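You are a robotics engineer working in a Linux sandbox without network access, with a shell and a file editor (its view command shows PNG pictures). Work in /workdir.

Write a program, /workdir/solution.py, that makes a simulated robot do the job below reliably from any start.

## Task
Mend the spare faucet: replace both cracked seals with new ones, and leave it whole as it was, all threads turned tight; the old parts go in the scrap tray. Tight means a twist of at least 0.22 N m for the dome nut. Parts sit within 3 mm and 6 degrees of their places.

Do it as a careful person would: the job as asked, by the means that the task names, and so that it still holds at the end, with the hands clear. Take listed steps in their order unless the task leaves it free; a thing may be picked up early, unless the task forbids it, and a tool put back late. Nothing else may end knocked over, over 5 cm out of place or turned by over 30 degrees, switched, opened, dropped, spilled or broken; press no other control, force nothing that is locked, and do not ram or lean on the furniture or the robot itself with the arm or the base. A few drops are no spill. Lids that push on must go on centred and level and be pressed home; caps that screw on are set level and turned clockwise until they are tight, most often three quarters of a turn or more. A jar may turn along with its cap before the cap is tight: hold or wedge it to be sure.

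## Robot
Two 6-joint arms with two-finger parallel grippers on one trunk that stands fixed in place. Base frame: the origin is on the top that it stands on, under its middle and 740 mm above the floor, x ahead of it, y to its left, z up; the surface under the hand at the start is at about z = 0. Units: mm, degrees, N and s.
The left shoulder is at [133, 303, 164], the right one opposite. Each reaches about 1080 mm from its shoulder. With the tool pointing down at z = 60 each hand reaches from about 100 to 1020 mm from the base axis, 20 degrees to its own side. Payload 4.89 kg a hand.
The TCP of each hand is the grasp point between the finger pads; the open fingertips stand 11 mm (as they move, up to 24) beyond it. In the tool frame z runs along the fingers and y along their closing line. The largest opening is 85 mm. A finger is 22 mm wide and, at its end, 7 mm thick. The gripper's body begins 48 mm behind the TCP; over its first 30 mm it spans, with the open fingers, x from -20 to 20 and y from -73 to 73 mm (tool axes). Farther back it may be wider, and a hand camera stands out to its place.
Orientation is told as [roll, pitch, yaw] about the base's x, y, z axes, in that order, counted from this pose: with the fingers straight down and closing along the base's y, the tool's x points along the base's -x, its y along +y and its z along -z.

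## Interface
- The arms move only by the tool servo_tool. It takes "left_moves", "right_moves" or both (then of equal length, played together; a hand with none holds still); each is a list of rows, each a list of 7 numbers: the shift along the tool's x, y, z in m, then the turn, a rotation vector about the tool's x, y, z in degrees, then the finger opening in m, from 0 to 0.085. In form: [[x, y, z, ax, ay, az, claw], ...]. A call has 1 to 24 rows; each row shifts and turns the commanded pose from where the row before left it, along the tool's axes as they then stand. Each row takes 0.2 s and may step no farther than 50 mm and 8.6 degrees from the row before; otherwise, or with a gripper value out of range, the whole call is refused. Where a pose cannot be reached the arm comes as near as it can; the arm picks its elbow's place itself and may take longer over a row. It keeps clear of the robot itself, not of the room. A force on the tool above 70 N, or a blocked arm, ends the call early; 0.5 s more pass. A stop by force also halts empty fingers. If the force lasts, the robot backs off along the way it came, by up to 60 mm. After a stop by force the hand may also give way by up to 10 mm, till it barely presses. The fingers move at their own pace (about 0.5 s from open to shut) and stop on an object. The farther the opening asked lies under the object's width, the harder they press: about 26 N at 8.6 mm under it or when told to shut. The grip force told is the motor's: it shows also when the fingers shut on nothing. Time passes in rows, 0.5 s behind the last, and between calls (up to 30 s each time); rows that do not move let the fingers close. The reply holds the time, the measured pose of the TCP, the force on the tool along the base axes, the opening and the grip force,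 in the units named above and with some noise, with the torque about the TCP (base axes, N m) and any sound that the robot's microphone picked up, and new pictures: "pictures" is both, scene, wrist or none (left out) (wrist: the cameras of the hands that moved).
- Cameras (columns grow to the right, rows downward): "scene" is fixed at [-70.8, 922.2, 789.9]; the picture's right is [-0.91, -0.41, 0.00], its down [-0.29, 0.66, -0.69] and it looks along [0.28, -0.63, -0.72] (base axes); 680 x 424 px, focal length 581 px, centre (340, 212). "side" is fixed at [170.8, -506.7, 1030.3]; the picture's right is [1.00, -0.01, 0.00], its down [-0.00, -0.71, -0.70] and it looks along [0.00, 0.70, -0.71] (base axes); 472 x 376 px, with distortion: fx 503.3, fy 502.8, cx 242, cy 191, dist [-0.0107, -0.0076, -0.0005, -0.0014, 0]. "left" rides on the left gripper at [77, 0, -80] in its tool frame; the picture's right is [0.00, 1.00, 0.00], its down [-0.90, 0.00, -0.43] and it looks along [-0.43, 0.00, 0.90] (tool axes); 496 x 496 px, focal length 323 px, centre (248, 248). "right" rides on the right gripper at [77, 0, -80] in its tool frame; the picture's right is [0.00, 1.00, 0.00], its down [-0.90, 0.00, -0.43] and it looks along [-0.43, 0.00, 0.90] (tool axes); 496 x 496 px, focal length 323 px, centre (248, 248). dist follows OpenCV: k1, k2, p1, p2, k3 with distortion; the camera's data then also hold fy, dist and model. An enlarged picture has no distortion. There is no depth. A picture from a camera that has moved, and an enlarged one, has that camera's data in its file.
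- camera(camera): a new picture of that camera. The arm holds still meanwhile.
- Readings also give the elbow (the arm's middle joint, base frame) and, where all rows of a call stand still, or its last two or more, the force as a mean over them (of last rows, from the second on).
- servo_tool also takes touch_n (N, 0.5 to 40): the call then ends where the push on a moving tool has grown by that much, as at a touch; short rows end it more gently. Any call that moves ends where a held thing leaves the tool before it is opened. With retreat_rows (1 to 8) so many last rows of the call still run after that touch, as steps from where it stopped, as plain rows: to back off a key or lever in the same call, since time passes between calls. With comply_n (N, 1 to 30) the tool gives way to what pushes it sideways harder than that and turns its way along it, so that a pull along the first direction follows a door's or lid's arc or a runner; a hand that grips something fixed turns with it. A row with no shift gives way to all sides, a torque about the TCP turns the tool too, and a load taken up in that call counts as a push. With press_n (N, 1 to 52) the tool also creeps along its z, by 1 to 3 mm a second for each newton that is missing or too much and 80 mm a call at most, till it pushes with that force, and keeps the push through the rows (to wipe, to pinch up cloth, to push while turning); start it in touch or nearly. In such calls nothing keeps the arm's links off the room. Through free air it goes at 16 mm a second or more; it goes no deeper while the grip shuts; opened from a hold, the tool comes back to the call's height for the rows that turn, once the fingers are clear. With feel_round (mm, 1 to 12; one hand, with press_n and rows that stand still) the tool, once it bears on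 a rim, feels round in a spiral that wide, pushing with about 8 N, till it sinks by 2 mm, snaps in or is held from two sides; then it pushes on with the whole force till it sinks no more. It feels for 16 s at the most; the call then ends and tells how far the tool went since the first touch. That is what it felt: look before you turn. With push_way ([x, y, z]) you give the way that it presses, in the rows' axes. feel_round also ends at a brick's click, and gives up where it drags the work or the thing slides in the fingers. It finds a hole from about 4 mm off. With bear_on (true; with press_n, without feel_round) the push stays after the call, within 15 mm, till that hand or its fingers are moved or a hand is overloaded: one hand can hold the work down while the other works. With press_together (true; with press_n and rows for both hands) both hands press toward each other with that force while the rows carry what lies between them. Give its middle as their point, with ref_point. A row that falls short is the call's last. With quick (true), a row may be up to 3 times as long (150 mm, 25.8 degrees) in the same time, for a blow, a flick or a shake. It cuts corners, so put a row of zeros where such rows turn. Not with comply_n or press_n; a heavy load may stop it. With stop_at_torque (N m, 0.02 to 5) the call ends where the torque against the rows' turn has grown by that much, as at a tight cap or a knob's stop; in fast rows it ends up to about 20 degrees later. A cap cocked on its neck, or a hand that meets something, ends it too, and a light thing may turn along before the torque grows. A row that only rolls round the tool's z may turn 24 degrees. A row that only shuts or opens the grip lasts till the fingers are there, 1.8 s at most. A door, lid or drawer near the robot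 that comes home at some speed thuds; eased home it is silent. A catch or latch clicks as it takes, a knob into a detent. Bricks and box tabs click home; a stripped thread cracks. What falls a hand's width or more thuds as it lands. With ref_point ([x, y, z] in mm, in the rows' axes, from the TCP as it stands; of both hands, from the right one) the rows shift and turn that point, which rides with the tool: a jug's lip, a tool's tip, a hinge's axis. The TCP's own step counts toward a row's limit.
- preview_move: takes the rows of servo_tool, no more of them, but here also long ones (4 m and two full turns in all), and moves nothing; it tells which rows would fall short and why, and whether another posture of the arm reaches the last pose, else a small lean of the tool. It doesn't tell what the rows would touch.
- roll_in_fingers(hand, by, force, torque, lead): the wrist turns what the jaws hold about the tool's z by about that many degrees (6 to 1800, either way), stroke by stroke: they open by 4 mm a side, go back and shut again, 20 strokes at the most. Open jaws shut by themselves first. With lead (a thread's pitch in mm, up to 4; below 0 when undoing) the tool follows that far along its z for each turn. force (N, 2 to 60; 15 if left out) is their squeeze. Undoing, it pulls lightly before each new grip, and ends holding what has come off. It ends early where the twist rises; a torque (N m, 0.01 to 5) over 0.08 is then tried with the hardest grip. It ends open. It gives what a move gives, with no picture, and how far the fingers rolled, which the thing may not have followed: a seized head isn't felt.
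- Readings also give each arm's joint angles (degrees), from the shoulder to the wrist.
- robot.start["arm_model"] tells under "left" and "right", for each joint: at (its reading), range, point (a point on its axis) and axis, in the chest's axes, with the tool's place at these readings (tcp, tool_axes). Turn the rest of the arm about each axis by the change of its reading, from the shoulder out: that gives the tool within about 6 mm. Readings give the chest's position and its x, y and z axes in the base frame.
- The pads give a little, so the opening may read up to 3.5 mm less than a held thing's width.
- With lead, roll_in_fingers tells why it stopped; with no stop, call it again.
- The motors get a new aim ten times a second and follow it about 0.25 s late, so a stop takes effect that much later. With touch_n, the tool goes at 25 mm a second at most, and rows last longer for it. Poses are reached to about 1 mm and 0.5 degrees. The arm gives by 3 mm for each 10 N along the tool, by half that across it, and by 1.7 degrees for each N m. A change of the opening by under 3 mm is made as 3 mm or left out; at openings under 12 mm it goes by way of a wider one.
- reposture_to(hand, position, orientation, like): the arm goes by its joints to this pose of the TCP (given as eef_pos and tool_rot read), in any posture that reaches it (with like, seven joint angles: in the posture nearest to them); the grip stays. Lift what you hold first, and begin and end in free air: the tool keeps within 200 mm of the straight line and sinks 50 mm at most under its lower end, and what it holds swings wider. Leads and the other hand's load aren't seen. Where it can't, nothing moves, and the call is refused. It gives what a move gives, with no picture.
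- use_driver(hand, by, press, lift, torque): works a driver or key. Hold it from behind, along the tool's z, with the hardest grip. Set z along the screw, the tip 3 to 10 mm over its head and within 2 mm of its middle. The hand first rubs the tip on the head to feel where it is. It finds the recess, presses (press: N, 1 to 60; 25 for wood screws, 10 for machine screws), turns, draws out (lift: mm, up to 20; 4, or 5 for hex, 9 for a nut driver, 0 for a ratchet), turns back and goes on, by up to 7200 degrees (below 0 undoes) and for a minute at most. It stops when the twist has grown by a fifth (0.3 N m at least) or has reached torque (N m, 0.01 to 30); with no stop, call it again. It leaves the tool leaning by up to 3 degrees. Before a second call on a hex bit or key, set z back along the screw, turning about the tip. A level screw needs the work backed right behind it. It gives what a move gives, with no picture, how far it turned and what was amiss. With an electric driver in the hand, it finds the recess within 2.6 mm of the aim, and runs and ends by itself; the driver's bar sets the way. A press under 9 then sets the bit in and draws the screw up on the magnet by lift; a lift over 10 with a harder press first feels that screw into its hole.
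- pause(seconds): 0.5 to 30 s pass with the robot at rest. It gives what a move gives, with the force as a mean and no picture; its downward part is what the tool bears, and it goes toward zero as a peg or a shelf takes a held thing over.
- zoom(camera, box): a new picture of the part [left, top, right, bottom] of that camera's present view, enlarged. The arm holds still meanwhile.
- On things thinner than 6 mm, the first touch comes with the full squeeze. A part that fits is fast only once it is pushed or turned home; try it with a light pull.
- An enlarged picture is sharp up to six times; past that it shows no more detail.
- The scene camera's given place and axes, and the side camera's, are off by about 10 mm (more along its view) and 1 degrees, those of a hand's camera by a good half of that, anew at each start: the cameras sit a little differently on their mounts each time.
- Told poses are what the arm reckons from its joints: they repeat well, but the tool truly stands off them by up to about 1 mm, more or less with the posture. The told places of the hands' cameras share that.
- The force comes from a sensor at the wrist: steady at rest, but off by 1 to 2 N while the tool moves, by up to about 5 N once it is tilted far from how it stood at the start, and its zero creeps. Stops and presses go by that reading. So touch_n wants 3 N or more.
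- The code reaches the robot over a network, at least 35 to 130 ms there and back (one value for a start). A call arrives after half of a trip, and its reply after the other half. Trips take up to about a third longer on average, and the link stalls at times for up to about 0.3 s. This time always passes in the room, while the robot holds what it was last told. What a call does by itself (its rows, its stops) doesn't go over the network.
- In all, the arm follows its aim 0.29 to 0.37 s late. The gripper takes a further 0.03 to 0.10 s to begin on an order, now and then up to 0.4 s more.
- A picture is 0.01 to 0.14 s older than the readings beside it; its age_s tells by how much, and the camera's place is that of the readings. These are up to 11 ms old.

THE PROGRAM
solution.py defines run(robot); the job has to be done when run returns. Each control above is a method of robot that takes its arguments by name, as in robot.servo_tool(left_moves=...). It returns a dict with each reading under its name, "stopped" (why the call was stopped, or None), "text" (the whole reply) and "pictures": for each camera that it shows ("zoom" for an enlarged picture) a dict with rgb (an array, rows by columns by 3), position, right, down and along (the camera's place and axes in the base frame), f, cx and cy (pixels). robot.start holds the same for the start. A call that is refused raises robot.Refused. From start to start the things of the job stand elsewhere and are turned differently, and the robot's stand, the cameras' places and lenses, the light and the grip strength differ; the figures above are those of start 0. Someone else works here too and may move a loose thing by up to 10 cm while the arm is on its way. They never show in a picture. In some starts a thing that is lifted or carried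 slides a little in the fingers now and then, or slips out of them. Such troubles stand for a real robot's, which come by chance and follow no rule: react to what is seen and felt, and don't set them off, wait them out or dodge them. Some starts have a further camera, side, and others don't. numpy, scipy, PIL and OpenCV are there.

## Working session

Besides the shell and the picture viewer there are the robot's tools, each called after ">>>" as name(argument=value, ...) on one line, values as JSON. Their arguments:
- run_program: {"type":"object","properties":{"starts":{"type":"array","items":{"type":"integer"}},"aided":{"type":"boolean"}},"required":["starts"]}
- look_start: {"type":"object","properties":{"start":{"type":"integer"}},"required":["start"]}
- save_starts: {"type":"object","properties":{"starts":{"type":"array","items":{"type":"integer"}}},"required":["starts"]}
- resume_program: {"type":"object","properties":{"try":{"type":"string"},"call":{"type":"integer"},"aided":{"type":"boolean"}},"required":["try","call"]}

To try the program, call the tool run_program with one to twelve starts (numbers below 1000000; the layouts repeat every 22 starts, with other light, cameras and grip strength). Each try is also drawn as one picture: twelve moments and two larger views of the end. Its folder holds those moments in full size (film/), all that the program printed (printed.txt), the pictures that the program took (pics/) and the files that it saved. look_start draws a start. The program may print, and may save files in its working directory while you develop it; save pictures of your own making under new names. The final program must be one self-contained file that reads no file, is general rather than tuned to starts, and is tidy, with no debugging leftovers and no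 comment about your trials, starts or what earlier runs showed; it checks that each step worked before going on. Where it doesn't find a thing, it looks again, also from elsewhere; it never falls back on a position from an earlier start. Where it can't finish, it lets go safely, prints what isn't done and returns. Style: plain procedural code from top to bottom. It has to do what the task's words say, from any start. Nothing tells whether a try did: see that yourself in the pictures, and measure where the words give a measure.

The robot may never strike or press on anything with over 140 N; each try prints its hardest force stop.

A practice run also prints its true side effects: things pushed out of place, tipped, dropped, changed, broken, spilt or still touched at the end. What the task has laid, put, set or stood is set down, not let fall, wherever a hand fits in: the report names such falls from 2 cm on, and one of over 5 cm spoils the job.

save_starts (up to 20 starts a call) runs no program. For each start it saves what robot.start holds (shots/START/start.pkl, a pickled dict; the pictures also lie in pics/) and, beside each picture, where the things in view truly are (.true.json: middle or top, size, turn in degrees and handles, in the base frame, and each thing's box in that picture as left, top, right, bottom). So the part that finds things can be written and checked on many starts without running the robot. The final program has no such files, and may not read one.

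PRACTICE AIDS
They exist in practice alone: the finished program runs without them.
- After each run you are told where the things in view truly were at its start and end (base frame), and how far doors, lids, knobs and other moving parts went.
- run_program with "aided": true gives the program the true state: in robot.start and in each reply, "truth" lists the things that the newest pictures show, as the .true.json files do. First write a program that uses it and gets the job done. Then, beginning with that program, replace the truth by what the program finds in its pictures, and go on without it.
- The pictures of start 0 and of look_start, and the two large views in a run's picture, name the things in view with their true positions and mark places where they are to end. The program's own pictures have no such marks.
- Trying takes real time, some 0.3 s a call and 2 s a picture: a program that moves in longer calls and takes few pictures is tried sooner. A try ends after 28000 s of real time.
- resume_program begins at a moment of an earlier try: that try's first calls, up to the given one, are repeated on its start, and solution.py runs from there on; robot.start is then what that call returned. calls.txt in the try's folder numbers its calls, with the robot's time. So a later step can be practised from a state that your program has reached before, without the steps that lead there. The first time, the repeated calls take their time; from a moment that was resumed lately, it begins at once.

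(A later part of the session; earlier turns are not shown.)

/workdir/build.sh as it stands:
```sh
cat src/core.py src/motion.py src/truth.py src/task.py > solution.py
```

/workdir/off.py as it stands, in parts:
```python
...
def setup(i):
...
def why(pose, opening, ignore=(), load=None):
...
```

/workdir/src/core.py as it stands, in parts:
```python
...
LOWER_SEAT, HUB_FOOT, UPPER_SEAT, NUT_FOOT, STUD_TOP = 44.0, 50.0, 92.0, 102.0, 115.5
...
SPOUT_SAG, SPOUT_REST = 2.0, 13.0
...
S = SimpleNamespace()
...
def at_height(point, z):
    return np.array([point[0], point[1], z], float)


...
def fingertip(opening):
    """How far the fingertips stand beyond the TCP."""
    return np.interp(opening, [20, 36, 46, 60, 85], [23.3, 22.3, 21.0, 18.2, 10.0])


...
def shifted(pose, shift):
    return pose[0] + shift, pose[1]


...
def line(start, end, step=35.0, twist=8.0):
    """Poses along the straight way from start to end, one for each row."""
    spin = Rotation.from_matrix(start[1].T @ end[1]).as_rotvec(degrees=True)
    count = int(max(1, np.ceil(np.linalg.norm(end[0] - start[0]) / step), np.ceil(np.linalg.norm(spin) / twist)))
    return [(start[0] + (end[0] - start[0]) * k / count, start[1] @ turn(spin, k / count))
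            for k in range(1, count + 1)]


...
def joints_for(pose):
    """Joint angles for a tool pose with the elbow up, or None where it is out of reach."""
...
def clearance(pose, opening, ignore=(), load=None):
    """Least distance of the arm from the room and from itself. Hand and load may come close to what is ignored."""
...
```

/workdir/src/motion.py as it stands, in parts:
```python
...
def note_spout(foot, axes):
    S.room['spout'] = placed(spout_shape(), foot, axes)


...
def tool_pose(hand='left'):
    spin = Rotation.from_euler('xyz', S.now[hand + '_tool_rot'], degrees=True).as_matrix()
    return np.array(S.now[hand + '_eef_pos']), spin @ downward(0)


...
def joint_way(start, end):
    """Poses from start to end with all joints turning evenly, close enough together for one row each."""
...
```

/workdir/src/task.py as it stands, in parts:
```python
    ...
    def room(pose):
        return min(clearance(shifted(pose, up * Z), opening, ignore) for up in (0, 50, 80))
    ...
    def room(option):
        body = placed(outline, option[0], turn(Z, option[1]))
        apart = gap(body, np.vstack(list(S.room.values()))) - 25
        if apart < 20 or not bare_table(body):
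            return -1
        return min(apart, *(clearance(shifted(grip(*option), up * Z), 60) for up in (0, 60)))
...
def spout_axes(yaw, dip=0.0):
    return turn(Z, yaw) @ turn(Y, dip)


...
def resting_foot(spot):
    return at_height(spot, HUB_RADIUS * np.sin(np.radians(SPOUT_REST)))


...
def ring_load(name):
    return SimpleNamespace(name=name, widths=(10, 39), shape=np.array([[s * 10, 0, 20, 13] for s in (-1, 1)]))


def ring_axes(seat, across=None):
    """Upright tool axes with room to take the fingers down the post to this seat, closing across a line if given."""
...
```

```bash
cd /workdir && cat src/task.py
```

```text
# ---------------------------------------------------------------- the nut

STACK = ('post', 'spout')


def axis_grip(height, yaw, lean=0.0):
    """The pose with the fingertips at this height and the pads, 8 mm from their ends, on the post's axis."""
    axes = downward(yaw, lean)
    return at_height(S.post, height + 8) - (fingertip(40) - 8) * axes[:, 2], axes


def come_round(pose):
    """Bring the open fingers down round the post."""
    travel(shifted(pose, (STUD_TOP + 55 - pose[0][2]) * Z))
    move(shifted(pose, (STUD_TOP + 45 - pose[0][2]) * Z))
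    if feel(pose, 8, 5):
        raise Trouble('the fingers did not pass the nut')


def grip_fixed(least, most):
    """Grip something that is fixed, and give way to it along the closing line."""
    free = rest()
    fingers(0)
    for _ in range(4):
        push = (rest() - free) @ S.aim[1][:, 1]
        if abs(push) < 1.5:
            break
        play([[0, np.clip(push / 7, -3, 3) / 1000, 0, 0, 0, 0]])
    if not holds(least, most):
        raise Trouble('the fingers found no hold on the faucet')


def grip_nut():
    """Grip the nut on its thread, and learn from that where the post is."""
    grip_fixed(37, 43)
    across = at_height(S.aim[1][:, 1], 0)
    S.post = S.post + (tool_pose()[0] - S.post) @ across * across
    log('post', S.post)  # DEV


def leaned_sweep():
    """The least lean of the tool that lets it turn the nut with the spout at home, and the yaws of that stroke."""
    best = 0, 0, 0
    for lean in (0, 12, -12, 20, -20, 26, -26, 32, -32, 38, -38):
        low, high = clear_sweep(lambda yaw: min(
            clearance(shifted(axis_grip(NUT_FOOT, yaw, lean), up * Z), 54, ('post',)) for up in (0, 50)))
        if high - low > best[2] - best[1]:
            best = lean, low, high
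        if high - low >= 60:
            break
    lean, low, high = best
    if high - low < 20:
        raise Trouble('there is no room to turn the nut')
    spare = max(0, high - low - 60) / 2
    return lean, low + spare, high - spare


def swing(angle, pitch=0.0, step=3.0, **options):
    """Turn the tool about the post's axis, anticlockwise from above, and follow a thread of that pitch."""
    angles = np.linspace(0, angle, int(abs(angle) / step) + 2)[1:]
    return follow([swung(S.aim, S.post, part, pitch * part / 360) for part in angles], **options)


def let_go_of_post():
    fingers(54)
    rise(STUD_TOP + 55 - S.aim[0][2])


def loosen_nut():
    """Ease the nut till the spout can swivel under it."""
    lean, low, high = leaned_sweep()
    log('loosen', lean, low, high)  # DEV
    fingers(62)
    turned = 0
    come_round(axis_grip(NUT_FOOT, low, lean))
    for _ in range(8):
        grip_nut()
        swing(high - low, THREAD_PITCH)
        twists = [abs(twist_on_post()) for _ in range(3)]
        log('twist', twists, named(truth_now(), 'dome nut')[0]['yaw'])  # DEV
        turned += high - low
        if turned >= 100 and max(twists) < 0.2:
            return let_go_of_post()
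        fingers(54)
        swing(low - high, step=8)
    raise Trouble('the nut does not come loose')


def twist_on_post():
    """The twist about the post's axis that the tool bears."""
    push = rest()
    return S.now['left_torque'][2] + np.cross(tool_pose()[0] - S.post, push)[2] / 1000


def nut_sweep():
    """The range of yaws in which the hand can turn the nut."""
    low, high = clear_sweep(lambda yaw: clearance(axis_grip(NUT_FOOT + 1, yaw), 54, ('post',)))
    spare = max(0, high - low - 216) / 2
    if high - low < 40:
        raise Trouble('there is no room to turn the nut')
    return low + spare, high - spare


def wind_to(yaw, sweep, height):
    """Open the fingers round the nut and roll them to a new yaw within the sweep."""
    fingers(54)
    middle = np.mean(sweep)
    roll(wrap(bearing(-S.aim[1][:, 0]) - middle) + middle - yaw)
    move(axis_grip(height, yaw))


def nut_load():
    return SimpleNamespace(name='nut', widths=(37, 43), shape=np.array([[0, 0, 10, NUT_RADIUS + 2]]))


def unscrew_nut():
    low, high = sweep = nut_sweep()
    height = NUT_FOOT + 0.5
    fingers(60)
    come_round(axis_grip(height, low + min(90, high - low)))
    grip_nut()
    for _ in range(int(2000 / (high - low))):
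        wind_to(low, sweep, height)
        grip_nut()
        roll(low - high, THREAD_PITCH)
        height += THREAD_PITCH * (high - low) / 360
        if not feel(shifted(S.aim, 4 * Z), 5, 1):
            S.load = nut_load()
            rise(45, 8)
            return check_load()
    raise Trouble('the nut does not come off')


def lay_down(pose):
    """Set the load down where it touches, close to the pose, and lift the open hand off it."""
    travel(shifted(pose, 50 * Z))
    move(shifted(pose, 10 * Z), 20)
    touched = feel(shifted(pose, -8 * Z), 3, 2)
    check_load()
    if not touched or tool_pose()[0][2] > pose[0][2] + 8:
        rise(40)
        raise Trouble(f'the {S.load.name} did not come to rest')
    width, S.load = S.now['left_gripper_width'], None
    for opening in (width + 5, 44, 54):
        if opening > width:
            fingers(opening)
    rise(50)


def table_grip(point, height, opening, ignore=(), leans=(0,), reach=0.0):
    """A pose with room for the hand, in which the point 'reach' beyond the TCP is at this height over the place."""
    def room(pose):
        return min(clearance(shifted(pose, up * Z), opening, ignore) for up in (0, 50, 80))
    for lean in leans:
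        axes = [downward(yaw, sign * lean) for yaw in yaws_from_here() for sign in ((1, -1) if lean else (1,))]
        poses = [(at_height(point, height) - reach * frame[:, 2], frame) for frame in axes]
        if lean == leans[-1] or max(map(room, poses)) > MARGIN:
            return roomiest(poses, room, 4 * MARGIN)


def free_place(outline, grip):
    """A place and yaw near the faucet at which the outline lies on bare table and the hand has room for its grip."""
    def room(option):
        body = placed(outline, option[0], turn(Z, option[1]))
        apart = gap(body, np.vstack(list(S.room.values()))) - 25
        if apart < 20 or not bare_table(body):
            return -1
        return min(apart, *(clearance(shifted(grip(*option), up * Z), 60) for up in (0, 60)))
    yaws = yaws_from_here(30)
    return roomiest([(S.post + reach * heading(way), yaw) for reach in range(140, 400, 30)
                     for way in range(90, -91, -15) for yaw in yaws], room, 45)


def low_grip(point, yaw):
    return at_height(point, 23.5), downward(yaw)


def park_nut():
    spot, yaw = free_place(np.array([[0, 0, 10, 45.0]]), low_grip)
    log('nut spot', spot, yaw)  # DEV
    lay_down(low_grip(spot, yaw))
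    S.nut = spot
    S.room['nut'] = np.array([[*at_height(spot, 12), NUT_RADIUS + 3]])


def fetch_nut():
    fingers(60)
    S.nut = find_nut(S.nut)
    S.room.pop('nut', None)
    pose = table_grip(S.nut, 23.5, 60)
    travel(shifted(pose, 60 * Z))
    move(shifted(pose, 30 * Z))
    if feel(pose, 5, 5):
        rise(50)
        raise Trouble('the fingers did not pass the nut')
    fingers(25)
    S.load = nut_load()
    rise(50, 15)
    check_load()


def screw_nut_on():
    low, high = sweep = nut_sweep()
    pose = axis_grip(NUT_FOOT + 0.5, high)
    travel(shifted(pose, 40 * Z))
    move(shifted(pose, 18 * Z))
    feel(pose, 4, 1.5)
    log('nut met the stud at', tool_pose()[0] - pose[0])  # DEV
    for _ in range(int(2000 / (high - low))):
        seated = roll(high - low, press_n=4, stop_at_torque=0.2)
        log('stroke', tool_pose()[0] - pose[0], S.now['left_torque'], force(), bool(S.now['stopped']))  # DEV
        S.load = None
        wind_to(low if seated else high, sweep, max(tool_pose()[0][2] - fingertip(40), NUT_FOOT + 0.5))
        fingers(0)
        if seated:
            roll(-min(high - low, 80), THREAD_PITCH)
            return let_go_of_post()
    raise Trouble('the nut does not run down its thread')


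def tighten_nut():
    """Turn the nut in strokes till it has withstood the twist asked for three times."""
    lean, low, high = leaned_sweep()
    fingers(54)
    come_round(axis_grip(NUT_FOOT, high, lean))
    firm = 0
    for _ in range(int(600 / (high - low))):
        grip_nut()
        resisted = swing(low - high, stop_at_torque=TIGHTEN_TO)
        left = wrap(bearing(S.aim[1][:, 1]) - 90 - low)
        log('tighten', resisted, left, named(truth_now(), 'dome nut')[0]['yaw'], force())  # DEV
        if resisted:
            swing(-left)
        firm += resisted
        log('  then', named(truth_now(), 'dome nut')[0]['yaw'], [twist_on_post() for _ in range(3)])  # DEV
        if firm == 3:
            return let_go_of_post()
        fingers(54)
        swing(high - low, step=8)
        move(axis_grip(NUT_FOOT, high, lean))
    raise Trouble('the nut does not get tight')


# ---------------------------------------------------------------- the spout

def spout_axes(yaw, dip=0.0):
    return turn(Z, yaw) @ turn(Y, dip)


def tube_grip(foot, yaw, dip=0.0):
    axes = spout_axes(yaw, dip)
    return foot + axes @ TUBE_GRIP, axes @ downward(0)


def spout_load():
    return SimpleNamespace(name='spout', widths=(17, 25), shape=placed(spout_shape(), -downward(0) @ TUBE_GRIP,
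                                                                       downward(0)))


def set_spout(yaw):
    S.spout_yaw = yaw
    note_spout(at_height(S.post, HUB_FOOT), spout_axes(yaw))


def working_yaw():
    """The yaw of the spout, nearest to its own, at which the arm can work upright over the post and lift it."""
    def room(yaw):
        set_spout(yaw)
        over = np.sort([clearance(axis_grip(UPPER_SEAT, heading_), 54, STACK) for heading_ in range(0, 360, 30)])
        tube = S.room.pop('spout')
        lifts = [clearance(tube_grip(at_height(S.post, HUB_FOOT + up), yaw), 40, ('post', 'faucet'),
                           spout_load().shape) for up in (0, 45, 90)]
        return min(over[6], *lifts)
    now = S.spout_yaw
    try:
        return roomiest([now + side * offset for offset in range(0, 100, 6) for side in (1, -1)], room, 16)
    finally:
        set_spout(now)


def swivel_grip(yaw, tilt, flip):
    """The pose in which the fingers straddle the outer half of the tube, tilted about it."""
    frame = turn(Z, yaw)
    axes = frame @ turn(Y, -TUBE_SLOPE) @ turn(X, tilt) @ downward(flip)
    return at_height(S.post, HUB_FOOT) + frame @ TUBE_MIDDLE - 10 * axes[:, 2], axes


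def swivel_way(goal):
    """Poses of the fingers round the tube from the spout's present yaw to the goal."""
    now = S.spout_yaw
    yaws = np.linspace(now, now + wrap(goal - now), int(abs(wrap(goal - now)) / 3) + 2)

    def way(first, last, flip):
        return [swivel_grip(yaw, tilt, flip) for yaw, tilt in zip(yaws, np.linspace(first, last, len(yaws)))]

    def room(option):
        poses, least = way(*option), []
        for index, back in [(0, 50), (-1, 50), (-1, 0)] + [(index, 0) for index in range(0, len(poses), 3)]:
            set_spout(yaws[index])
            least.append(clearance(drawn_back(poses[index], back), 38, ('spout',)))
        set_spout(now)
        return min(least)
    tilts = range(-48, 49, 8)
    options = [(first, last, flip) for first in tilts for last in tilts for flip in (0, 180)
               if abs(first - last) <= abs(yaws[-1] - now)]
    option = roomiest(sorted(options, key=lambda option: abs(option[0]) + abs(option[1])), room, 16)
    log('swivel', now, goal, option, room(option))  # DEV
    return way(*option)


def held_yaw():
    """The yaw of the spout whose tube lies between the pads."""
    point, axes = tool_pose()
    centre = point + 10 * axes[:, 2] - at_height(S.post, HUB_FOOT)
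    return bearing(centre + axes[:, 2] * (TUBE_MIDDLE[2] - centre[2]) / axes[2, 2])


def straddle_tube(pose):
    fingers(38)
    travel(drawn_back(pose, 50))
    move(drawn_back(pose, 32))
    if feel(pose, 5, 5):
        raise Trouble('the fingers did not pass the spout')


def feel_spout():
    """Find the exact yaw of the spout while the nut holds it."""
    straddle_tube(swivel_way(S.spout_yaw)[0])
    grip_fixed(17, 25)
    set_spout(held_yaw())
    log('felt', S.spout_yaw)  # DEV
    fingers(38)
    back_off(50)


def swivel_spout(goal):
    """Turn the loose spout by its tube."""
    way = swivel_way(goal)
    straddle_tube(way[0])
    fingers(24)
    stuck = follow(way[1:], touch_n=20)
    fingers(18)
    set_spout(held_yaw())
    log('swivelled', S.spout_yaw, force())  # DEV
    if stuck or not holds(17, 25):
        raise Trouble('the spout does not swivel')
    fingers(38)
    back_off(50)


def grip_tube(pose):
    fingers(44)
    travel(shifted(pose, 70 * Z))
    move(shifted(pose, 35 * Z))
    if feel(pose, 5, 5):
        rise(50)
        raise Trouble('the fingers did not pass the spout')
    fingers(0)
    del S.room['spout']
    S.load = spout_load()
    check_load()


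def lift_spout():
    foot = at_height(S.post, HUB_FOOT)
    grip_tube(tube_grip(foot, S.spout_yaw, SPOUT_SAG))
    move(tube_grip(foot + 1.5 * Z, S.spout_yaw), 1)
    if feel(tube_grip(at_height(foot, STUD_TOP + 5), S.spout_yaw), 15, 4):
        raise Trouble('the spout sticks on the post')
    rise(25)
    check_load()


def resting_foot(spot):
    return at_height(spot, HUB_RADIUS * np.sin(np.radians(SPOUT_REST)))


def park_spout():
    def grip(spot, yaw):
        return tube_grip(resting_foot(spot), yaw, SPOUT_REST)
    spot, yaw = free_place(balls([0, 0, 10], [150, 0, 10], 35), grip)
    log('spout spot', spot, yaw)  # DEV
    lay_down(grip(spot, yaw))
    S.parked = spot, yaw
    note_spout(resting_foot(spot), spout_axes(yaw, SPOUT_REST))


def fetch_spout():
    fingers(44)
    S.parked = spot, yaw = find_spout(*S.parked)
    note_spout(resting_foot(spot), spout_axes(yaw, SPOUT_REST))
    grip_tube(tube_grip(resting_foot(spot), yaw, SPOUT_REST))
    rise(50, 10)
    check_load()


def centre_on_stud():
    """Touch the stud from four sides with what hangs round it, and end midway."""
    point, axes = tool_pose()
    for way in (axes[:, 1], axes[:, 0]):
        ends = []
        for side in (1, -1):
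            feel((point + side * 7 * way, axes), 3, 1)
            ends.append((tool_pose()[0] - point) @ way)
        log('probe', ends)  # DEV
        point = point + np.mean(ends) * way
        move((point, axes), 2)


def seat_spout():
    over = tube_grip(at_height(S.post, STUD_TOP + 6), S.spout_yaw)
    travel(shifted(over, 25 * Z))
    move(over, 15)
    move(over)
    if feel(shifted(over, -19 * Z), 3, 1.5):
        rise(30)
        raise Trouble('the hub missed the post')
    centre_on_stud()
    feel((at_height(tool_pose()[0], HUB_FOOT + TUBE_GRIP[2] - 4), over[1]), 5, 3)
    log('spout seated at', tool_pose()[0][2] - TUBE_GRIP[2])  # DEV
    if tool_pose()[0][2] > HUB_FOOT + TUBE_GRIP[2] + 3:
        raise Trouble('the spout does not go home')
    S.load = None
    set_spout(S.spout_yaw)
    fingers(44)
    rise(75)


# ---------------------------------------------------------------- the seals

def ring_load(name):
    return SimpleNamespace(name=name, widths=(10, 39), shape=np.array([[s * 10, 0, 20, 13] for s in (-1, 1)]))


def ring_axes(seat, across=None):
    """Upright tool axes with room to take the fingers down the post to this seat, closing across a line if given."""
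    def room(axes):
        return min(clearance((at_height(S.post, height), axes), 46, ('post', 'faucet'))
                   for height in (seat + 21, seat + 50, STUD_TOP + 50))
    options = [downward(yaw) for yaw in yaws_from_here()]
    if across is not None:
        options.sort(key=lambda axes: abs(axes[:, 1] @ across))
    outward = np.cross(Z, heading(bearing(S.post - S.shoulder)))
    return roomiest([turn(outward, lean) @ axes for lean in (0, 2, 4) for axes in options], room, 14)


def feel_stack(axes, push=4.0):
    """The height at which the fingertips, straddling the post, come down on what lies round it."""
    fingers(28)
    top = at_height(S.post, STUD_TOP + 30), axes
    if flat_distance(tool_pose()[0], S.post) > 5:
        travel(shifted(top, 20 * Z))
        move(top)
    feel((at_height(S.post, LOWER_SEAT + 18), axes), push, 4)
    height = tool_pose()[0][2] - fingertip(28)
    log('stack', height)  # DEV
    return height


def pull_old_seal(seat):
    axes = ring_axes(seat)
    fingers(46)
    come_round((at_height(S.post, seat + 0.3 + fingertip(36)), axes))
    fingers(0)
    if not holds(32, 39):
        raise Trouble('the fingers found no seal on the post')
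    S.load = ring_load('old seal')
    move((at_height(S.post, STUD_TOP + 12), axes), 8)
    move((at_height(S.post, STUD_TOP + 32), axes), 3)
    move((at_height(S.post, STUD_TOP + 55), axes))
    check_load()


def scrap_ring():
    """Set the ring down in the tray, where there is most room for the hand."""
    centre, yaw = find_tray()
    note_tray(centre, yaw)
    spots = [centre + turn(Z, yaw) @ [x, y, 0] for x in (-24, 24) for y in (-10, 10)]
    spots = [spot for spot in spots if all(flat_distance(spot, centre + turn(Z, yaw) @ used) > 40
                                           for used in S.scrapped)]
    spot = max(spots, key=lambda spot: flat_distance(spot, S.shoulder))
    reach = fingertip(18) - 1
    pose = table_grip(spot, TRAY_FLOOR + RING_HEIGHT / 2, 44, ('tray',), (0, 12, 22, 32, 42), reach)
    lean = np.arccos(-pose[1][2, 2])
    log('tray lean', np.degrees(lean))  # DEV
    lay_down(shifted(pose, 20 * np.sin(lean) * Z))
    S.scrapped.append(turn(Z, -yaw) @ (spot - centre))


def note_tray(centre, yaw):
    corners = [centre + turn(Z, yaw) @ [x * TRAY_HALF[0], y * TRAY_HALF[1], 14]
               for x, y in ((1, 1), (1, -1), (-1, -1), (-1, 1), (1, 1))]
    S.room['tray'] = np.vstack([balls(a, b, 8) for a, b in zip(corners, corners[1:])])


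def pick_ring(point, name):
    """Take a ring from the table by its outside. True if the tool is upright."""
    fingers(48)
    for _ in range(4):
        pose = table_grip(point, 5, 48, (), (0, 15, 25, 35, 45), fingertip(30) - 5)
        lean = np.arccos(min(1, -pose[1][2, 2]))
        pose = shifted(pose, 11 * np.sin(lean) * Z)
        travel(shifted(pose, 75 * Z))
        seen = look_at_ring(point)
        near, point = flat_distance(seen, point) < 12, seen
        if near:
            break
    else:
        raise Trouble('the seal does not lie still')
    pose = shifted(pose, at_height(point - pose[0] - (fingertip(30) - 5) * pose[1][:, 2], 0))
    log('pick', point, 'lean', np.degrees(lean))  # DEV
    move(shifted(pose, 18 * Z), 25)
    if feel(shifted(pose, -6 * Z), 3, 2) and tool_pose()[0][2] > pose[0][2] + 4:
        rise(50)
        raise Trouble('the fingers did not pass the seal')
    log('table at', tool_pose()[0][2] - pose[0][2])  # DEV
    rise(2.8)
    fingers(22.5)
    S.load = ring_load(name)
    check_load()
    rise(50, 20)
    check_load()
    return lean < 0.05, tool_pose()[0] - 50 * Z - point


def fetch_new_seal():
    upright, offset = pick_ring(find_new_seal(), 'new seal')
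    if not upright:
        spot = free_place(np.array([[0, 0, 10, 45.0]]), low_grip)[0]
        lay_down((spot + offset, tool_pose()[1]))
        pick_ring(spot, 'new seal')


def slip_seal_on(seat):
    axes = ring_axes(seat)
    over = at_height(S.post, STUD_TOP + fingertip(22) + 5), axes
    travel(shifted(over, 20 * Z))
    move(over, 15)
    check_load()
    S.load = None
    for opening, depth in ((22.5, 14), (26.5, 17), (30, 20)):
        S.opening = opening
        feel(shifted(over, -depth * Z), 20, 2.5)
        log('wedge', S.now['left_gripper_width'], S.now['left_gripper_force'], force(), bool(S.now['stopped']))  # DEV
        if S.now['left_gripper_width'] > 32:
            break
    fingers(30.5)
    if holds(32, 39):
        feel((at_height(S.post, seat + fingertip(36) + 1), axes), 5, 4)
    log('let go at', tool_pose()[0][2] - fingertip(36) - seat, S.now['left_gripper_width'])  # DEV
    fingers(46)
    rise(16)
    for _ in range(5):
        top = feel_stack(axes, 8)
        rise(5)
        if top < seat + RING_HEIGHT + 2.5:
            break
        fingers(50)
        move((at_height(S.post, STUD_TOP + 45), axes))
        axes = ring_axes(seat, axes[:, 1])
        come_round((at_height(S.post, max(top - 10, seat + 0.5) + fingertip(36)), axes))
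        fingers(30.5)
        feel((at_height(S.post, seat + fingertip(36) + 1), axes), 5, 4)
        log('regrip', S.now['left_gripper_width'], tool_pose()[0][2] - fingertip(36) - seat)  # DEV
        fingers(46)
        rise(16)
    else:
        raise Trouble('the seal does not go home')
    move((at_height(S.post, STUD_TOP + 45), axes))


# ---------------------------------------------------------------- the job

def run(robot):
    S.robot, S.now, S.load, S.room, S.scrapped, S.opening, S.home = robot, robot.start, None, {}, [], 85.0, None
    S.shoulder = np.add(robot.start['chest position'], robot.start['arm_model']['left']['point'][0])
    S.aim = tool_pose()
    note_mast()
    park_right_arm()
    unfold_left_arm()
    survey()
    step = feel_spout
    try:
      feel_spout(); S.home = S.spout_yaw
      for step in (loosen_nut, lambda: swivel_spout(working_yaw()), unscrew_nut, park_nut,
                 lambda: pull_old_seal(UPPER_SEAT), scrap_ring, lift_spout, park_spout,
                 lambda: pull_old_seal(LOWER_SEAT), scrap_ring, fetch_new_seal, lambda: slip_seal_on(LOWER_SEAT),
                 fetch_spout, seat_spout, fetch_new_seal, lambda: slip_seal_on(UPPER_SEAT),
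                 fetch_nut, screw_nut_on, lambda: swivel_spout(S.home + 1), tighten_nut, feel_spout):
        log('==', step.__name__, S.now['time_s'])  # DEV
        step()
    except Trouble as e:
        print('FAILED', step.__name__, e, S.now['time_s'], tool_pose()[0]); log('FAILED', e)
        return
    rise(60)
    log('end', measure_spout())  # DEV
```

```bash
cd /workdir && cat src/truth.py src/exp0.py off.py t1.py t2.py
```

```text
# ---- DEV: truth instead of sight
import pickle
np.set_printoptions(precision=1, suppress=True, linewidth=200)
TRACE = open('trace.txt', 'w')
def log(*a):
    t = ' '.join('%.2f' % v if isinstance(v, (float, np.floating)) else str(np.round(v, 2).tolist()) if isinstance(v, (np.ndarray, list)) else str(v) for v in a)
    TRACE.write('# ' + t + '\n'); TRACE.flush()
def trace(options):
    n = S.now
    TRACE.write(f"{n['time_s']} p{n['left_eef_pos']} r{n['left_tool_rot']} F{n['left_ft_force']} T{n['left_torque']} w{n['left_gripper_width']}/{n['left_gripper_force']} q{n['left_joint angles'][0]} e{np.round(tool_pose()[0] - S.aim[0], 1).tolist()} {options or ''} {(n['stopped'] or '')[:70]}"
                + ''.join(' | ' + l[:150] for l in n['text'].split('\n') if not l.startswith(('time_s', 'left_', 'right_', 'chest', 'left joints', 'stopped', 'right joints'))) + '\n'); TRACE.flush()
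KNOWN = {}
def truth_now():
    T = S.robot.camera(camera='left')['truth']
    return T
def named(T, name):
    return [t for t in T if t['name'] == name]
def survey():
    T = S.robot.start['truth']
    S.post = at_height(named(T, 'dome nut')[0]['centre'], 0)
    note_faucet(S.post, Y)
    set_spout(-114.0)
    lf = min(named(T, 'leaflet'), key=lambda t: flat_distance(t['centre'], S.post))
    A = turn(Z, lf['yaw']); c = at_height(lf['centre'], 0)
    S.room['leaflet'] = np.vstack([balls(c + A @ [x, -90, 5], c + A @ [x, 70, 255], 16) for x in np.linspace(-200, 200, 20)])
    t = named(T, 'fix scrap')[0]; S.tray = at_height(t['top'], 0), t['yaw']
    note_tray(*S.tray)
    S.seals = [at_height(t['centre'], 0) for t in named(T, 'seal')]
def find_tray(): return S.tray
def find_new_seal(): return S.seals.pop()
def look_at_ring(point):
    return min((at_height(t['centre'], 0) for t in named(truth_now(), 'seal')), key=lambda c: flat_distance(c, point))
def measure_spout():
    t = named(truth_now(), 'swivel spout')
    log('spout', t and (t[0]['centre'], t[0]['yaw'], t[0]['tilt']))
    return t[0]['yaw'] if t else S.spout_yaw
def find_nut(p): return p
def find_spout(spot, yaw): return spot, yaw
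def bare_table(body):
    return body[:, 0].max() < 600 and body[:, 1].max() < 850 and body[:, 0].min() > 100 and all(gap(body, np.array([[*s, 25]])) > 0 for s in S.seals)


def resume(robot, post, spout):
    S.robot, S.now, S.load, S.room, S.scrapped = robot, robot.start, None, {}, []
    S.opening = robot.start['left_gripper_width']
    S.shoulder = np.array([60, 420, 164.1]); note_mast()
    S.post = np.array([*post, 0.0]); note_faucet(S.post, Y)
    if spout is not None: set_spout(spout)
    S.seals = []; S.aim = tool_pose(); S.home = -114.

def thing(name, near=None):
    T = named(truth_now(), name)
    if near is not None: T = sorted(T, key=lambda t: np.linalg.norm(np.subtract(t['centre'], near)))
    return T[0] if T else None
def brief(t):
    return t and (t['centre'], t['tilt'])
import pickle, sys
exec(open('src/core.py').read()); exec(open('src/motion.py').read()); exec(open('src/task.py').read())
from tr import truth
def log(*a): print(*a)
def trace(o): pass
np.set_printoptions(precision=1, suppress=True, linewidth=200)
def named(T, name): return [t for t in T if t['name'] == name]
def setup(i):
    T=truth(i); st=pickle.load(open(f'shots/{i}/start.pkl','rb'))
    S.now=st; S.load=None; S.room={}; S.scrapped=[]; S.opening=85.
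    S.shoulder=np.add(st['chest position'], st['arm_model']['left']['point'][0]); note_mast()
    S.post = at_height(named(T, 'dome nut')[0]['centre'], 0)
    note_faucet(S.post, Y); set_spout(-114.0)
    lf = min(named(T, 'leaflet'), key=lambda t: flat_distance(t['centre'], S.post))
    A = turn(Z, lf['yaw']); c = at_height(lf['centre'], 0)
    S.room['leaflet'] = np.vstack([balls(c + A @ [x, -90, 5], c + A @ [x, 70, 255], 16) for x in np.linspace(-200, 200, 20)])
    t = named(T, 'fix scrap')
    if t: t=t[0]; S.tray = at_height(t['top'], 0), t['yaw']; note_tray(*S.tray)
    S.seals = [at_height(t['centre'], 0) for t in named(T, 'seal')]
    return T
def why(pose, opening, ignore=(), load=None):
    joints = joints_for(pose)
    if joints is None: return 'noIK'
    near, arm = arm_shape(joints)
    fingers, hand = (placed(shape, *pose) for shape in hand_shape(opening))
    moving = np.vstack([fingers, hand] + ([] if load is None else [placed(load, *pose)]))
    d={'self':gap(moving, near) - 24,'table':(hand[:, 2] - hand[:, 3]).min()}
    for name, shape in S.room.items():
        for part,b in (('shoulder',arm[:2]),('upper',arm[2:13]),('far',arm[13:])): d[name+'/'+part]=gap(b,shape)
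        if name not in ignore: d[name+'/hand']=gap(moving,shape)
    return [(k,round(v)) for k,v in sorted(d.items(),key=lambda kv:kv[1])[:3]], round(joints[0])
def bare_table(body):
    return body[:, 0].max() < 600 and body[:, 1].max() < 850 and body[:, 0].min() > 100 and all(gap(body, np.array([[*s, 25]])) > 0 for s in S.seals)
exec(open('off.py').read())
import time
def log(*a): pass
for i in range(22):
    setup(i); t=time.time()
    aside=working_yaw(); print(i,S.post[1],'aside',aside, 'leaned',leaned_sweep(),end=' ')
    swivel_way(aside); set_spout(aside); print(nut_sweep(),end=' ')
    spot,yaw=free_place(np.array([[0, 0, 10, 45.0]]), low_grip); S.room['nut']=np.array([[*at_height(spot, 12), NUT_RADIUS + 3]]); print(spot[:2],yaw,end=' ')
    ring_axes(UPPER_SEAT); del S.room['spout']
    spot,yaw=free_place(balls([0, 0, 10], [150, 0, 10], 35), lambda spot,yaw: tube_grip(resting_foot(spot), yaw, SPOUT_REST)); print(spot[:2],yaw,end=' ')
    print(np.degrees(np.arccos(-ring_axes(LOWER_SEAT)[2,2])).round(), round(time.time()-t,1))
exec(open('off.py').read())
V=pickle.load(open('runs/032_start17/views.pkl','rb'))
print(V[0][0].keys(), V[0][0].get('age_s'))
def cam(p,m=np.zeros(6)):
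    A=np.column_stack([p['right'],p['down'],p['along']]); return np.array(p['position'])+A@m[:3], A@turn(m[3:],1)
def proj(p,P,m=np.zeros(6)):
    o,A=cam(p,m); q=(np.atleast_2d(P)-o)@A; return q[:,:2]/q[:,2:]*p['f']+[p['cx'],p['cy']]
for p,pose in V[:2]:
    o,A=cam(p); print(pose[1].T@(o-pose[0]), np.round(pose[1].T@A,4).tolist(), p['f'],p['cx'],p['cy'])
caps=np.array([[255,518,87.],[255,722,87]])
obs=[]
for k,(p,pose) in enumerate(V):
    rgb=p['rgb'].astype(float); r,g,b=np.moveaxis(rgb,2,0)
    for c,score in enumerate((np.log((b+8)/(r+8)),np.log((r+8)/(g+8))-0.5)):
        n,lab,st,ce=cv2.connectedComponentsWithStats((cv2.GaussianBlur(score,(0,0),0.7)>(0.08 if c==0 else 0.2)).astype(np.uint8))
        u=proj(p,caps[c])[0]
        cand=[(np.linalg.norm(ce[j]-u),j) for j in range(1,n) if 50<st[j,4]<600]
        if cand and min(cand)[0]<25 and 15<u[0]<480 and 15<u[1]<480:
            j=min(cand)[1]; obs.append((k,c,ce[j])); print(k,c,ce[j]-u,st[j,4])
def res(x): return np.concatenate([proj(V[k][0],x[6:].reshape(2,3)[c],x[:6])[0]-u for k,c,u in obs]+[x[:3]/60,x[3:6]/6])
s=least_squares(res,np.r_[np.zeros(6),caps.ravel()],loss='soft_l1',f_scale=0.5); np.set_printoptions(precision=2); print(s.x, np.abs(s.fun).round(1))
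m=s.x[:6]; tiles=[]
for k in (0,2,4,5,8,9):
    rr,zz=np.meshgrid(np.arange(-40,190,0.25),np.arange(140,30,-0.25))
    P=np.array([255,620,0])+rr.reshape(-1,1)*heading(-114)+zz.reshape(-1,1)*Z
    u=proj(V[k][0],P,m).reshape(*rr.shape,2).astype(np.float32)
    im=cv2.remap(V[k][0]['rgb'],u[...,0],u[...,1],cv2.INTER_CUBIC)[...,::-1].copy()
    for r_ in range(-40,190,20): cv2.line(im,((r_+40)*4,0),((r_+40)*4,440),(0,255,0) if r_%100==0 else (90,160,90),1)
    for z_ in range(40,140,10): cv2.line(im,(0,(140-z_)*4),(920,(140-z_)*4),(0,255,0) if z_%50==0 else (90,160,90),1)
    cv2.polylines(im,[np.array([[(a+40)*4,(90-c)*4] for a,_,c in TUBE],np.int32)],False,(0,0,255))
    tiles.append(im)
cv2.imwrite('pics/m1.png',np.vstack([np.hstack(tiles[i:i+2]) for i in (0,2,4)]))
np.save('pics/m17.npy',m)
```

```bash
cd /workdir && sh build.sh && python -c "import solution" && cat tr.py mont.py
```

```text
import json,glob,pickle,sys
import numpy as np
def truth(i):
    T={}
    for f in sorted(glob.glob(f'shots/{i}/pics/*.true.json')):
        for t in json.load(open(f))['things']:
            c=t.get('centre',t.get('top'))
            T[(t['name'],tuple(c))]=t
    return list(T.values())
if __name__=='__main__':
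  for i in range(24):
    d=pickle.load(open(f'shots/{i}/start.pkl','rb'))
    print('==',i,list(d['pictures']), d['left_eef_pos'],d['right_eef_pos'],'scene',d['pictures']['scene']['position'], 'base',d['arm_model']['left']['point'][0],d['arm_model']['right']['point'][0], d['chest position'])
    print('  ', '; '.join(f"{t['name']} {[int(v) for v in t.get('centre',t.get('top'))]} y{int(t['yaw'])}" for t in sorted(truth(i),key=lambda t:t['name'])))
import sys
from PIL import Image, ImageDraw
def mont(files,out,cols=2,scale=1.0,label=True):
    ims=[Image.open(f).convert('RGB') for f in files]
    if scale!=1: ims=[i.resize((int(i.width*scale),int(i.height*scale)),Image.LANCZOS) for i in ims]
    w=max(i.width for i in ims);h=max(i.height for i in ims)
    W=Image.new('RGB',(w*cols,h*((len(ims)+cols-1)//cols)))
    d=ImageDraw.Draw(W)
    for j,i in enumerate(ims):
        W.paste(i,((j%cols)*w,(j//cols)*h))
        if label: d.text(((j%cols)*w+3,(j//cols)*h+3),'/'.join(files[j].split('/')[1::2]),fill=(255,255,0))
    W.save(out)
if __name__=='__main__':
    mont(sys.argv[4:],sys.argv[1],int(sys.argv[2]),float(sys.argv[3]))
```

>>> run_program(starts=[2,4,5,13], aided=true)

```text
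start 2: the program ran to its end; ended at 77 s after 43 calls; force stops 0; side effects: none; picture: runs/046_start2/film.png
truly, at the start (base frame, mm): seal middle [391.0, 203.0, 5.0], turned -143.0 degrees; swivel spout middle [226.0, 455.0, 89.0], turned -114.0 degrees; seal middle [360.0, 386.0, 5.0], turned -31.0 degrees; dome nut middle [255.0, 520.0, 115.0], turned -90.0 degrees; cracked seal middle [255.0, 520.0, 97.0], turned -90.0 degrees; fix scrap top [147.0, 213.0, 4.0], turned -99.0 degrees; leaflet middle [571.0, 267.0, 133.0], turned -83.0 degrees; spares block middle [250.0, 45.0, 10.0], turned -90.0 degrees
truly, at the end (base frame, mm): seal middle [391.0, 203.0, 5.0], turned -143.0 degrees; swivel spout middle [227.0, 454.0, 88.0], turned -113.0 degrees; seal middle [360.0, 386.0, 5.0], turned -31.0 degrees; dome nut middle [255.0, 520.0, 116.0], turned 26.0 degrees; cracked seal middle [255.0, 520.0, 97.0], turned -88.0 degrees; fix scrap top [147.0, 213.0, 4.0], turned -99.0 degrees; scrap tray middle [147.0, 213.0, 11.0], turned -99.0 degrees; leaflet middle [571.0, 267.0, 133.0], turned -83.0 degrees; spares block middle [250.0, 45.0, 10.0], turned -90.0 degrees; seedling pot middle [313.0, -335.0, 24.0], turned -90.0 degrees; seedling pot middle [313.0, -255.0, 24.0], turned -90.0 degrees; pot deck middle [435.0, -325.0, 13.0], turned -90.0 degrees; seedling pot middle [240.0, -375.0, 24.0], turned -90.0 degrees; seedling pot middle [240.0, -295.0, 24.0], turned -90.0 degrees; leaflet middle [629.0, -500.0, 133.0], turned -90.0 degrees
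FAILED <lambda> the arm would touch something 76.7 [215.2 412.7 118. ]

start 4: the program ran to its end; ended at 75 s after 45 calls; force stops 0; side effects: none; picture: runs/046_start4/film.png
truly, at the start (base frame, mm): seal middle [106.0, 59.0, 5.0], turned -153.0 degrees; swivel spout middle [226.0, 455.0, 89.0], turned -114.0 degrees; seal middle [147.0, 155.0, 5.0], turned -96.0 degrees; dome nut middle [255.0, 520.0, 115.0], turned -90.0 degrees; cracked seal middle [255.0, 520.0, 97.0], turned -90.0 degrees; fix scrap top [219.0, 295.0, 4.0], turned 76.0 degrees; leaflet middle [463.0, 327.0, 133.0], turned -72.0 degrees; spares block middle [250.0, 45.0, 10.0], turned -90.0 degrees; scrap tray middle [219.0, 295.0, 11.0], turned 76.0 degrees; vent cap middle [315.0, -175.0, 8.0], turned -90.0 degrees; seedling pot middle [240.0, -215.0, 24.0], turned -90.0 degrees; seedling pot middle [313.0, -255.0, 24.0], turned -90.0 degrees
truly, at the end (base frame, mm): seal middle [106.0, 59.0, 5.0], turned -153.0 degrees; swivel spout middle [227.0, 454.0, 88.0], turned -113.0 degrees; seal middle [147.0, 155.0, 5.0], turned -96.0 degrees; dome nut middle [255.0, 520.0, 116.0], turned 26.0 degrees; cracked seal middle [254.0, 520.0, 97.0], turned -88.0 degrees; fix scrap top [219.0, 295.0, 4.0], turned 76.0 degrees; scrap tray middle [219.0, 295.0, 11.0], turned 76.0 degrees; leaflet middle [463.0, 327.0, 133.0], turned -72.0 degrees; spares block middle [250.0, 45.0, 10.0], turned -90.0 degrees; seedling pot middle [313.0, -335.0, 24.0], turned -90.0 degrees; seedling pot middle [313.0, -255.0, 24.0], turned -90.0 degrees; pot deck middle [435.0, -325.0, 13.0], turned -90.0 degrees; seedling pot middle [240.0, -375.0, 24.0], turned -90.0 degrees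; seedling pot middle [240.0, -295.0, 24.0], turned -90.0 degrees; leaflet middle [630.0, -500.0, 133.0], turned -90.0 degrees
FAILED <lambda> the arm would touch something 74.9 [214.9 413.1 118.2]

start 5: the program ran to its end; ended at 76 s after 47 calls; force stops 0; side effects: none; picture: runs/046_start5/film.png
truly, at the start (base frame, mm): seal middle [99.0, 157.0, 5.0], turned -112.0 degrees; swivel spout middle [226.0, 455.0, 89.0], turned -114.0 degrees; seal middle [58.0, 274.0, 5.0], turned -44.0 degrees; dome nut middle [255.0, 520.0, 115.0], turned -90.0 degrees; cracked seal middle [255.0, 520.0, 97.0], turned -90.0 degrees; fix scrap top [301.0, 252.0, 4.0], turned -132.0 degrees; leaflet middle [504.0, 267.0, 133.0], turned -93.0 degrees; scrap tray middle [301.0, 252.0, 11.0], turned -132.0 degrees; spares block middle [250.0, 45.0, 10.0], turned -90.0 degrees
truly, at the end (base frame, mm): seal middle [99.0, 157.0, 5.0], turned -112.0 degrees; swivel spout middle [227.0, 454.0, 88.0], turned -113.0 degrees; seal middle [58.0, 274.0, 5.0], turned -44.0 degrees; dome nut middle [255.0, 520.0, 116.0], turned 26.0 degrees; cracked seal middle [255.0, 520.0, 97.0], turned -89.0 degrees; fix scrap top [301.0, 252.0, 4.0], turned -132.0 degrees; scrap tray middle [301.0, 252.0, 11.0], turned -132.0 degrees; leaflet middle [504.0, 267.0, 133.0], turned -93.0 degrees; spares block middle [250.0, 45.0, 10.0], turned -90.0 degrees; seedling pot middle [313.0, -335.0, 24.0], turned -90.0 degrees; seedling pot middle [313.0, -255.0, 24.0], turned -90.0 degrees; pot deck middle [435.0, -325.0, 13.0], turned -90.0 degrees; seedling pot middle [240.0, -375.0, 24.0], turned -90.0 degrees; seedling pot middle [240.0, -295.0, 24.0], turned -90.0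 degrees; leaflet middle [629.0, -500.0, 133.0], turned -90.0 degrees
FAILED <lambda> the arm would touch something 75.5 [214.9 412.6 118.4]

start 13: the program ran to its end; ended at 275 s after 180 calls; force stops 0; side effects: fix seal1 is still touched; picture: runs/046_start13/film.png
truly, at the start (base frame, mm): seal middle [170.0, 367.0, 5.0], turned 100.0 degrees; swivel spout middle [226.0, 555.0, 89.0], turned -114.0 degrees; seal middle [235.0, 278.0, 5.0], turned 71.0 degrees; dome nut middle [255.0, 620.0, 115.0], turned -90.0 degrees; cracked seal middle [255.0, 620.0, 97.0], turned -90.0 degrees; fix scrap top [302.0, 415.0, 4.0], turned 36.0 degrees; vent cap middle [315.0, -75.0, 8.0], turned -90.0 degrees; leaflet middle [516.0, 275.0, 133.0], turned -91.0 degrees; spares block middle [250.0, 145.0, 10.0], turned -90.0 degrees; seedling pot middle [313.0, -155.0, 24.0], turned -90.0 degrees; seedling pot middle [240.0, -115.0, 24.0], turned -90.0 degrees; seedling pot middle [240.0, -195.0, 24.0], turned -90.0 degrees; seedling pot middle [313.0, -235.0, 24.0], turned -90.0 degrees; pot deck middle [435.0, -225.0, 13.0], turned -90.0 degrees
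truly, at the end (base frame, mm): seal middle [170.0, 367.0, 5.0], turned 100.0 degrees; swivel spout middle [453.0, 807.0, 28.0], turned -31.0 degrees; seal middle [574.0, 620.0, 55.0], turned 75.0 degrees; dome nut middle [420.0, 663.0, 14.0], turned 28.0 degrees; cracked seal middle [332.0, 425.0, 9.0], turned -140.0 degrees; fix scrap top [303.0, 416.0, 4.0], turned 37.0 degrees; scrap tray middle [303.0, 416.0, 11.0], turned 37.0 degrees; leaflet middle [516.0, 275.0, 133.0], turned -91.0 degrees; leaflet middle [630.0, -400.0, 133.0], turned -90.0 degrees; seedling pot middle [313.0, -235.0, 24.0], turned -90.0 degrees; propagator trough middle [270.0, -440.0, 30.0], turned -90.0 degrees; seedling pot middle [240.0, -275.0, 24.0], turned -90.0 degrees
FAILED <lambda> there is no clear way for the arm 275.5 [573.8 620.2  74.6]
```

```bash
cd /workdir && tail -12 runs/046_start2/trace.txt | cut -c1-220; grep '^#' runs/046_start2/trace.txt; grep '^#' runs/046_start13/trace.txt | tail -22; tail -12 runs/046_start13/trace.txt | cut -c1-220
```

```text
61.1 p[260.7, 517.4, 122.4] r[0.2, 26.3, -19.9] F[-5.3, 3.4, -0.4] T[-0.17, 0.25, -0.06] w39.1/28.1 q-37.2 e[-0.5, -1.0, -0.5]  
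# twist [0.05, 0.08, 0.06] 26.00
63.4 p[260.8, 517.4, 122.3] r[0.2, 26.3, -19.9] F[-0.7, 0.0, -0.6] T[0.02, -0.04, -0.07] w54.2/0.1 q-37.2 e[-0.4, -1.0, -0.6]  
64.6 p[261.7, 516.5, 169.9] r[-0.1, 25.8, -20.0] F[-0.6, 0.0, 0.1] T[0.0, -0.06, -0.09] w54.2/0.1 q-37.3 e[0.5, -1.9, -0.6]  
# == <lambda> 64.60
# swivel -113.52 -41.52 (-32, 0, 180) 11.80
68.5 p[261.8, 516.5, 169.8] r[-0.1, 25.9, -20.0] F[-0.6, -0.2, -0.2] T[0.04, -0.04, -0.11] w38.4/0.0 q-37.3 e[0.6, -1.9, -0.7]  
72.1 p[246.9, 418.5, 156.7] r[31.8, 24.8, 66.4] F[-0.5, -0.2, -0.2] T[0.0, -0.03, -0.07] w38.4/0.1 q-27.8 e[0.4, -1.3, -0.9]  
73.2 p[235.2, 416.4, 142.7] r[31.8, 24.9, 66.4] F[0.2, 0.1, 1.2] T[0.0, -0.09, -0.05] w38.4/0.0 q-28.4 e[0.1, -1.3, -1.1]  
75.4 p[215.2, 412.7, 118.1] r[31.8, 24.9, 66.4] F[0.1, -0.2, 1.0] T[0.02, -0.08, -0.09] w38.4/0.0 q-29.7 e[0.2, -1.3, -1.1] {'touch_n': 5} 
76.7 p[215.2, 412.7, 118.0] r[31.8, 24.9, 66.4] F[0.2, -0.5, 0.6] T[0.05, -0.05, -0.09] w24.5/0.1 q-29.7 e[0.2, -1.3, -1.2]  
# FAILED the arm would touch something
# swivel -114.00 -114.00 (-32, -32, 0) 19.11
# felt -113.52
# == loosen_nut 20.80
# loosen 26 -80.00 -20.00
# post [255.15, 520.03, 0.0]
# twist [0.11, 0.06, 0.08] -32.00
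# post [255.41, 520.07, 0.0]
# twist [0.05, 0.08, 0.06] 26.00
# == <lambda> 64.60
# swivel -113.52 -41.52 (-32, 0, 180) 11.80
# FAILED the arm would touch something
# post [255.0, 619.76, 0.0]
# post [255.08, 619.88, 0.0]
# post [255.12, 619.95, 0.0]
# post [254.93, 619.65, 0.0]
# == park_nut 148.90
# nut spot [419.13, 663.65, 0.0] -180
# == <lambda> 158.30
# == scrap_ring 171.80
# tray lean 0.00
# == lift_spout 182.90
# == park_spout 204.10
# spout spot [384.93, 844.81, 0.0] -30
# == <lambda> 214.80
# == scrap_ring 231.20
# tray lean 12.00
# == fetch_new_seal 241.20
# pick [235.0, 278.0, 0.0] lean 15.00
# table at -1.92
# pick [574.0, 620.0, 0.0] lean 0.00
# table at -1.88
# == <lambda> 275.50
# FAILED there is no clear way for the arm
265.6 p[576.0, 616.7, 79.5] r[0.0, 14.9, -59.9] F[-0.3, 0.8, -0.5] T[-0.11, -0.04, 0.01] w54.0/0.0 q-28.3 e[-0.6, 0.7, -0.4]   | head pan, tilt: [50.4, 61.5]
266.6 p[575.8, 616.9, 80.2] r[0.0, 14.9, -59.9] F[-0.6, 0.6, -0.6] T[-0.07, -0.09, 0.0] w48.0/0.1 q-28.3 e[-0.8, 0.9, 0.3]   | head pan, tilt: [50.4, 61.5]
268.1 p[574.9, 619.8, 97.7] r[0.0, 0.0, -60.0] F[-0.1, 0.1, -0.1] T[-0.01, -0.04, 0.01] w48.0/0.1 q-35.3 e[-0.0, 0.2, 0.0]   | head pan, tilt: [50.4, 61.5]
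# pick [574.0, 620.0, 0.0] lean 0.00
269.4 p[573.9, 620.1, 40.0] r[-0.1, 0.0, -60.0] F[-0.3, -0.1, 0.3] T[0.01, -0.05, 0.01] w48.0/0.0 q-35.3 e[-0.1, 0.1, -0.7]   | head pan, tilt: [50.4, 61.5]
272.3 p[574.7, 620.8, 20.8] r[0.0, 0.0, -60.0] F[0.1, 0.0, 0.5] T[-0.01, -0.01, 0.03] w48.0/0.1 q-35.3 e[0.7, 0.8, 4.1] {'touch_n': 3} stopped in row 12 (left hand): the force on the tool changed by as muc | head pan, ti
# table at -1.88
273.1 p[574.3, 620.4, 24.0] r[0.0, 0.0, -60.0] F[0.1, -0.6, -0.2] T[0.09, 0.0, 0.01] w48.0/0.1 q-35.3 e[-0.4, -0.4, 0.4]   | head pan, tilt: [50.4, 61.5]
274.2 p[574.2, 620.4, 25.2] r[0.0, 0.0, -60.0] F[-0.3, -0.4, 2.1] T[0.0, 0.03, -0.01] w22.8/4.7 q-35.3 e[-0.5, -0.4, 1.6]  stopped in row 1 (left hand): the held thing left the tool; the comman | head pan, tilt: [50.4, 6
275.5 p[573.8, 620.2, 74.6] r[0.0, 0.0, -60.0] F[0.5, -0.2, -0.1] T[0.01, 0.06, -0.01] w22.5/4.7 q-35.3 e[-0.4, -0.2, -0.6]   | head pan, tilt: [50.4, 61.5]
# == <lambda> 275.50
# FAILED there is no clear way for the arm
```

```bash
cd /workdir && cat > t3.py <<'E'
exec(open('off.py').read())
setup(13)
S.room['nut']=np.array([[419,663,12,23.]]); note_spout(resting_foot(np.array([385,845,0.])), spout_axes(-30, SPOUT_REST))
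S.now['left_eef_pos']=[573.8,620.2,74.6]; S.now['left_tool_rot']=[0,0,-60]
S.aim=tool_pose(); S.opening=22.5; S.load=ring_load('x')
axes=ring_axes(LOWER_SEAT); print(axes)
over = at_height(S.post, STUD_TOP + fingertip(22) + 5), axes
goal=shifted(over,20*Z)
print(why(S.aim,22.5,(),S.load.shape), why(goal,22.5,(),S.load.shape))
print(joints_for(S.aim),joints_for(goal))
for height in (0,120,170,220,280,340):
    ends=[shifted(p,Z*max(0,height-p[0][2])) for p in (S.aim,goal)]
    way=joint_way(*ends)
    if way is None: print(height,None); continue
    way=line(S.aim,ends[0])+way+line(ends[1],goal)
    p=min(way,key=lambda p:clearance(p,22.5,load=S.load.shape)); print(height,p[0],why(p,22.5,(),S.load.shape))
E
python t3.py; python - <<'E'
import pickle,glob
for i in range(24):
    d=pickle.load(open(f'/workdir/shots/{i}/start.pkl','rb')); print(i,[k for k in d if 'head' in k], list(d['pictures']))
E
```

```text
[[-0.5  0.9  0. ]
 [ 0.9  0.5  0. ]
 [ 0.   0.  -1. ]]
([('leaflet/far', 75), ('leaflet/hand', 88), ('table', 100)], -35) ([('post/hand', 2), ('tray/shoulder', 67), ('faucet/shoulder', 76)], -74)
[-35.3  18.2 111.6 129.7  90.  -95.3] [ -74.4  -32.9  139.9  107.    90.  -134.4]
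0 [255.  620.  163.7] ([('post/hand', 2), ('tray/shoulder', 67), ('faucet/shoulder', 76)], -74)
120 [255.  620.  163.7] ([('post/hand', 2), ('tray/shoulder', 67), ('faucet/shoulder', 76)], -74)
170 [255.  620.  163.7] ([('post/hand', 2), ('tray/shoulder', 67), ('faucet/shoulder', 76)], -74)
220 [255.  620.  163.7] ([('post/hand', 2), ('tray/shoulder', 67), ('faucet/shoulder', 76)], -74)
280 [255.  620.  163.7] ([('post/hand', 2), ('tray/shoulder', 67), ('faucet/shoulder', 76)], -74)
340 [255.  620.  163.7] ([('post/hand', 2), ('tray/shoulder', 67), ('faucet/shoulder', 76)], -74)
0 [] ['scene', 'right', 'left', 'side']
1 [] ['scene', 'right', 'left', 'side']
2 [] ['scene', 'right', 'left', 'side']
3 ['head pan, tilt'] ['scene', 'right', 'left', 'side']
4 [] ['scene', 'right', 'left', 'side']
5 [] ['scene', 'right', 'left', 'side']
6 [] ['scene', 'right', 'left', 'side']
7 [] ['scene', 'right', 'left', 'side']
8 [] ['scene', 'right', 'left', 'side']
9 [] ['scene', 'right', 'left', 'side']
10 [] ['scene', 'right', 'left', 'side']
11 [] ['scene', 'right', 'left', 'side']
12 [] ['scene', 'right', 'left', 'side']
13 ['head pan, tilt'] ['scene', 'right', 'left', 'side']
14 [] ['scene', 'right', 'left', 'side']
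15 [] ['scene', 'right', 'left', 'side']
16 [] ['scene', 'right', 'left', 'side']
17 [] ['scene', 'right', 'left', 'side']
18 [] ['scene', 'right', 'left', 'side']
19 [] ['scene', 'right', 'left', 'side']
20 [] ['scene', 'right', 'left', 'side']
21 [] ['scene', 'right', 'left', 'side']
22 [] ['scene', 'right', 'left', 'side']
23 [] ['scene', 'right', 'left', 'side']
```

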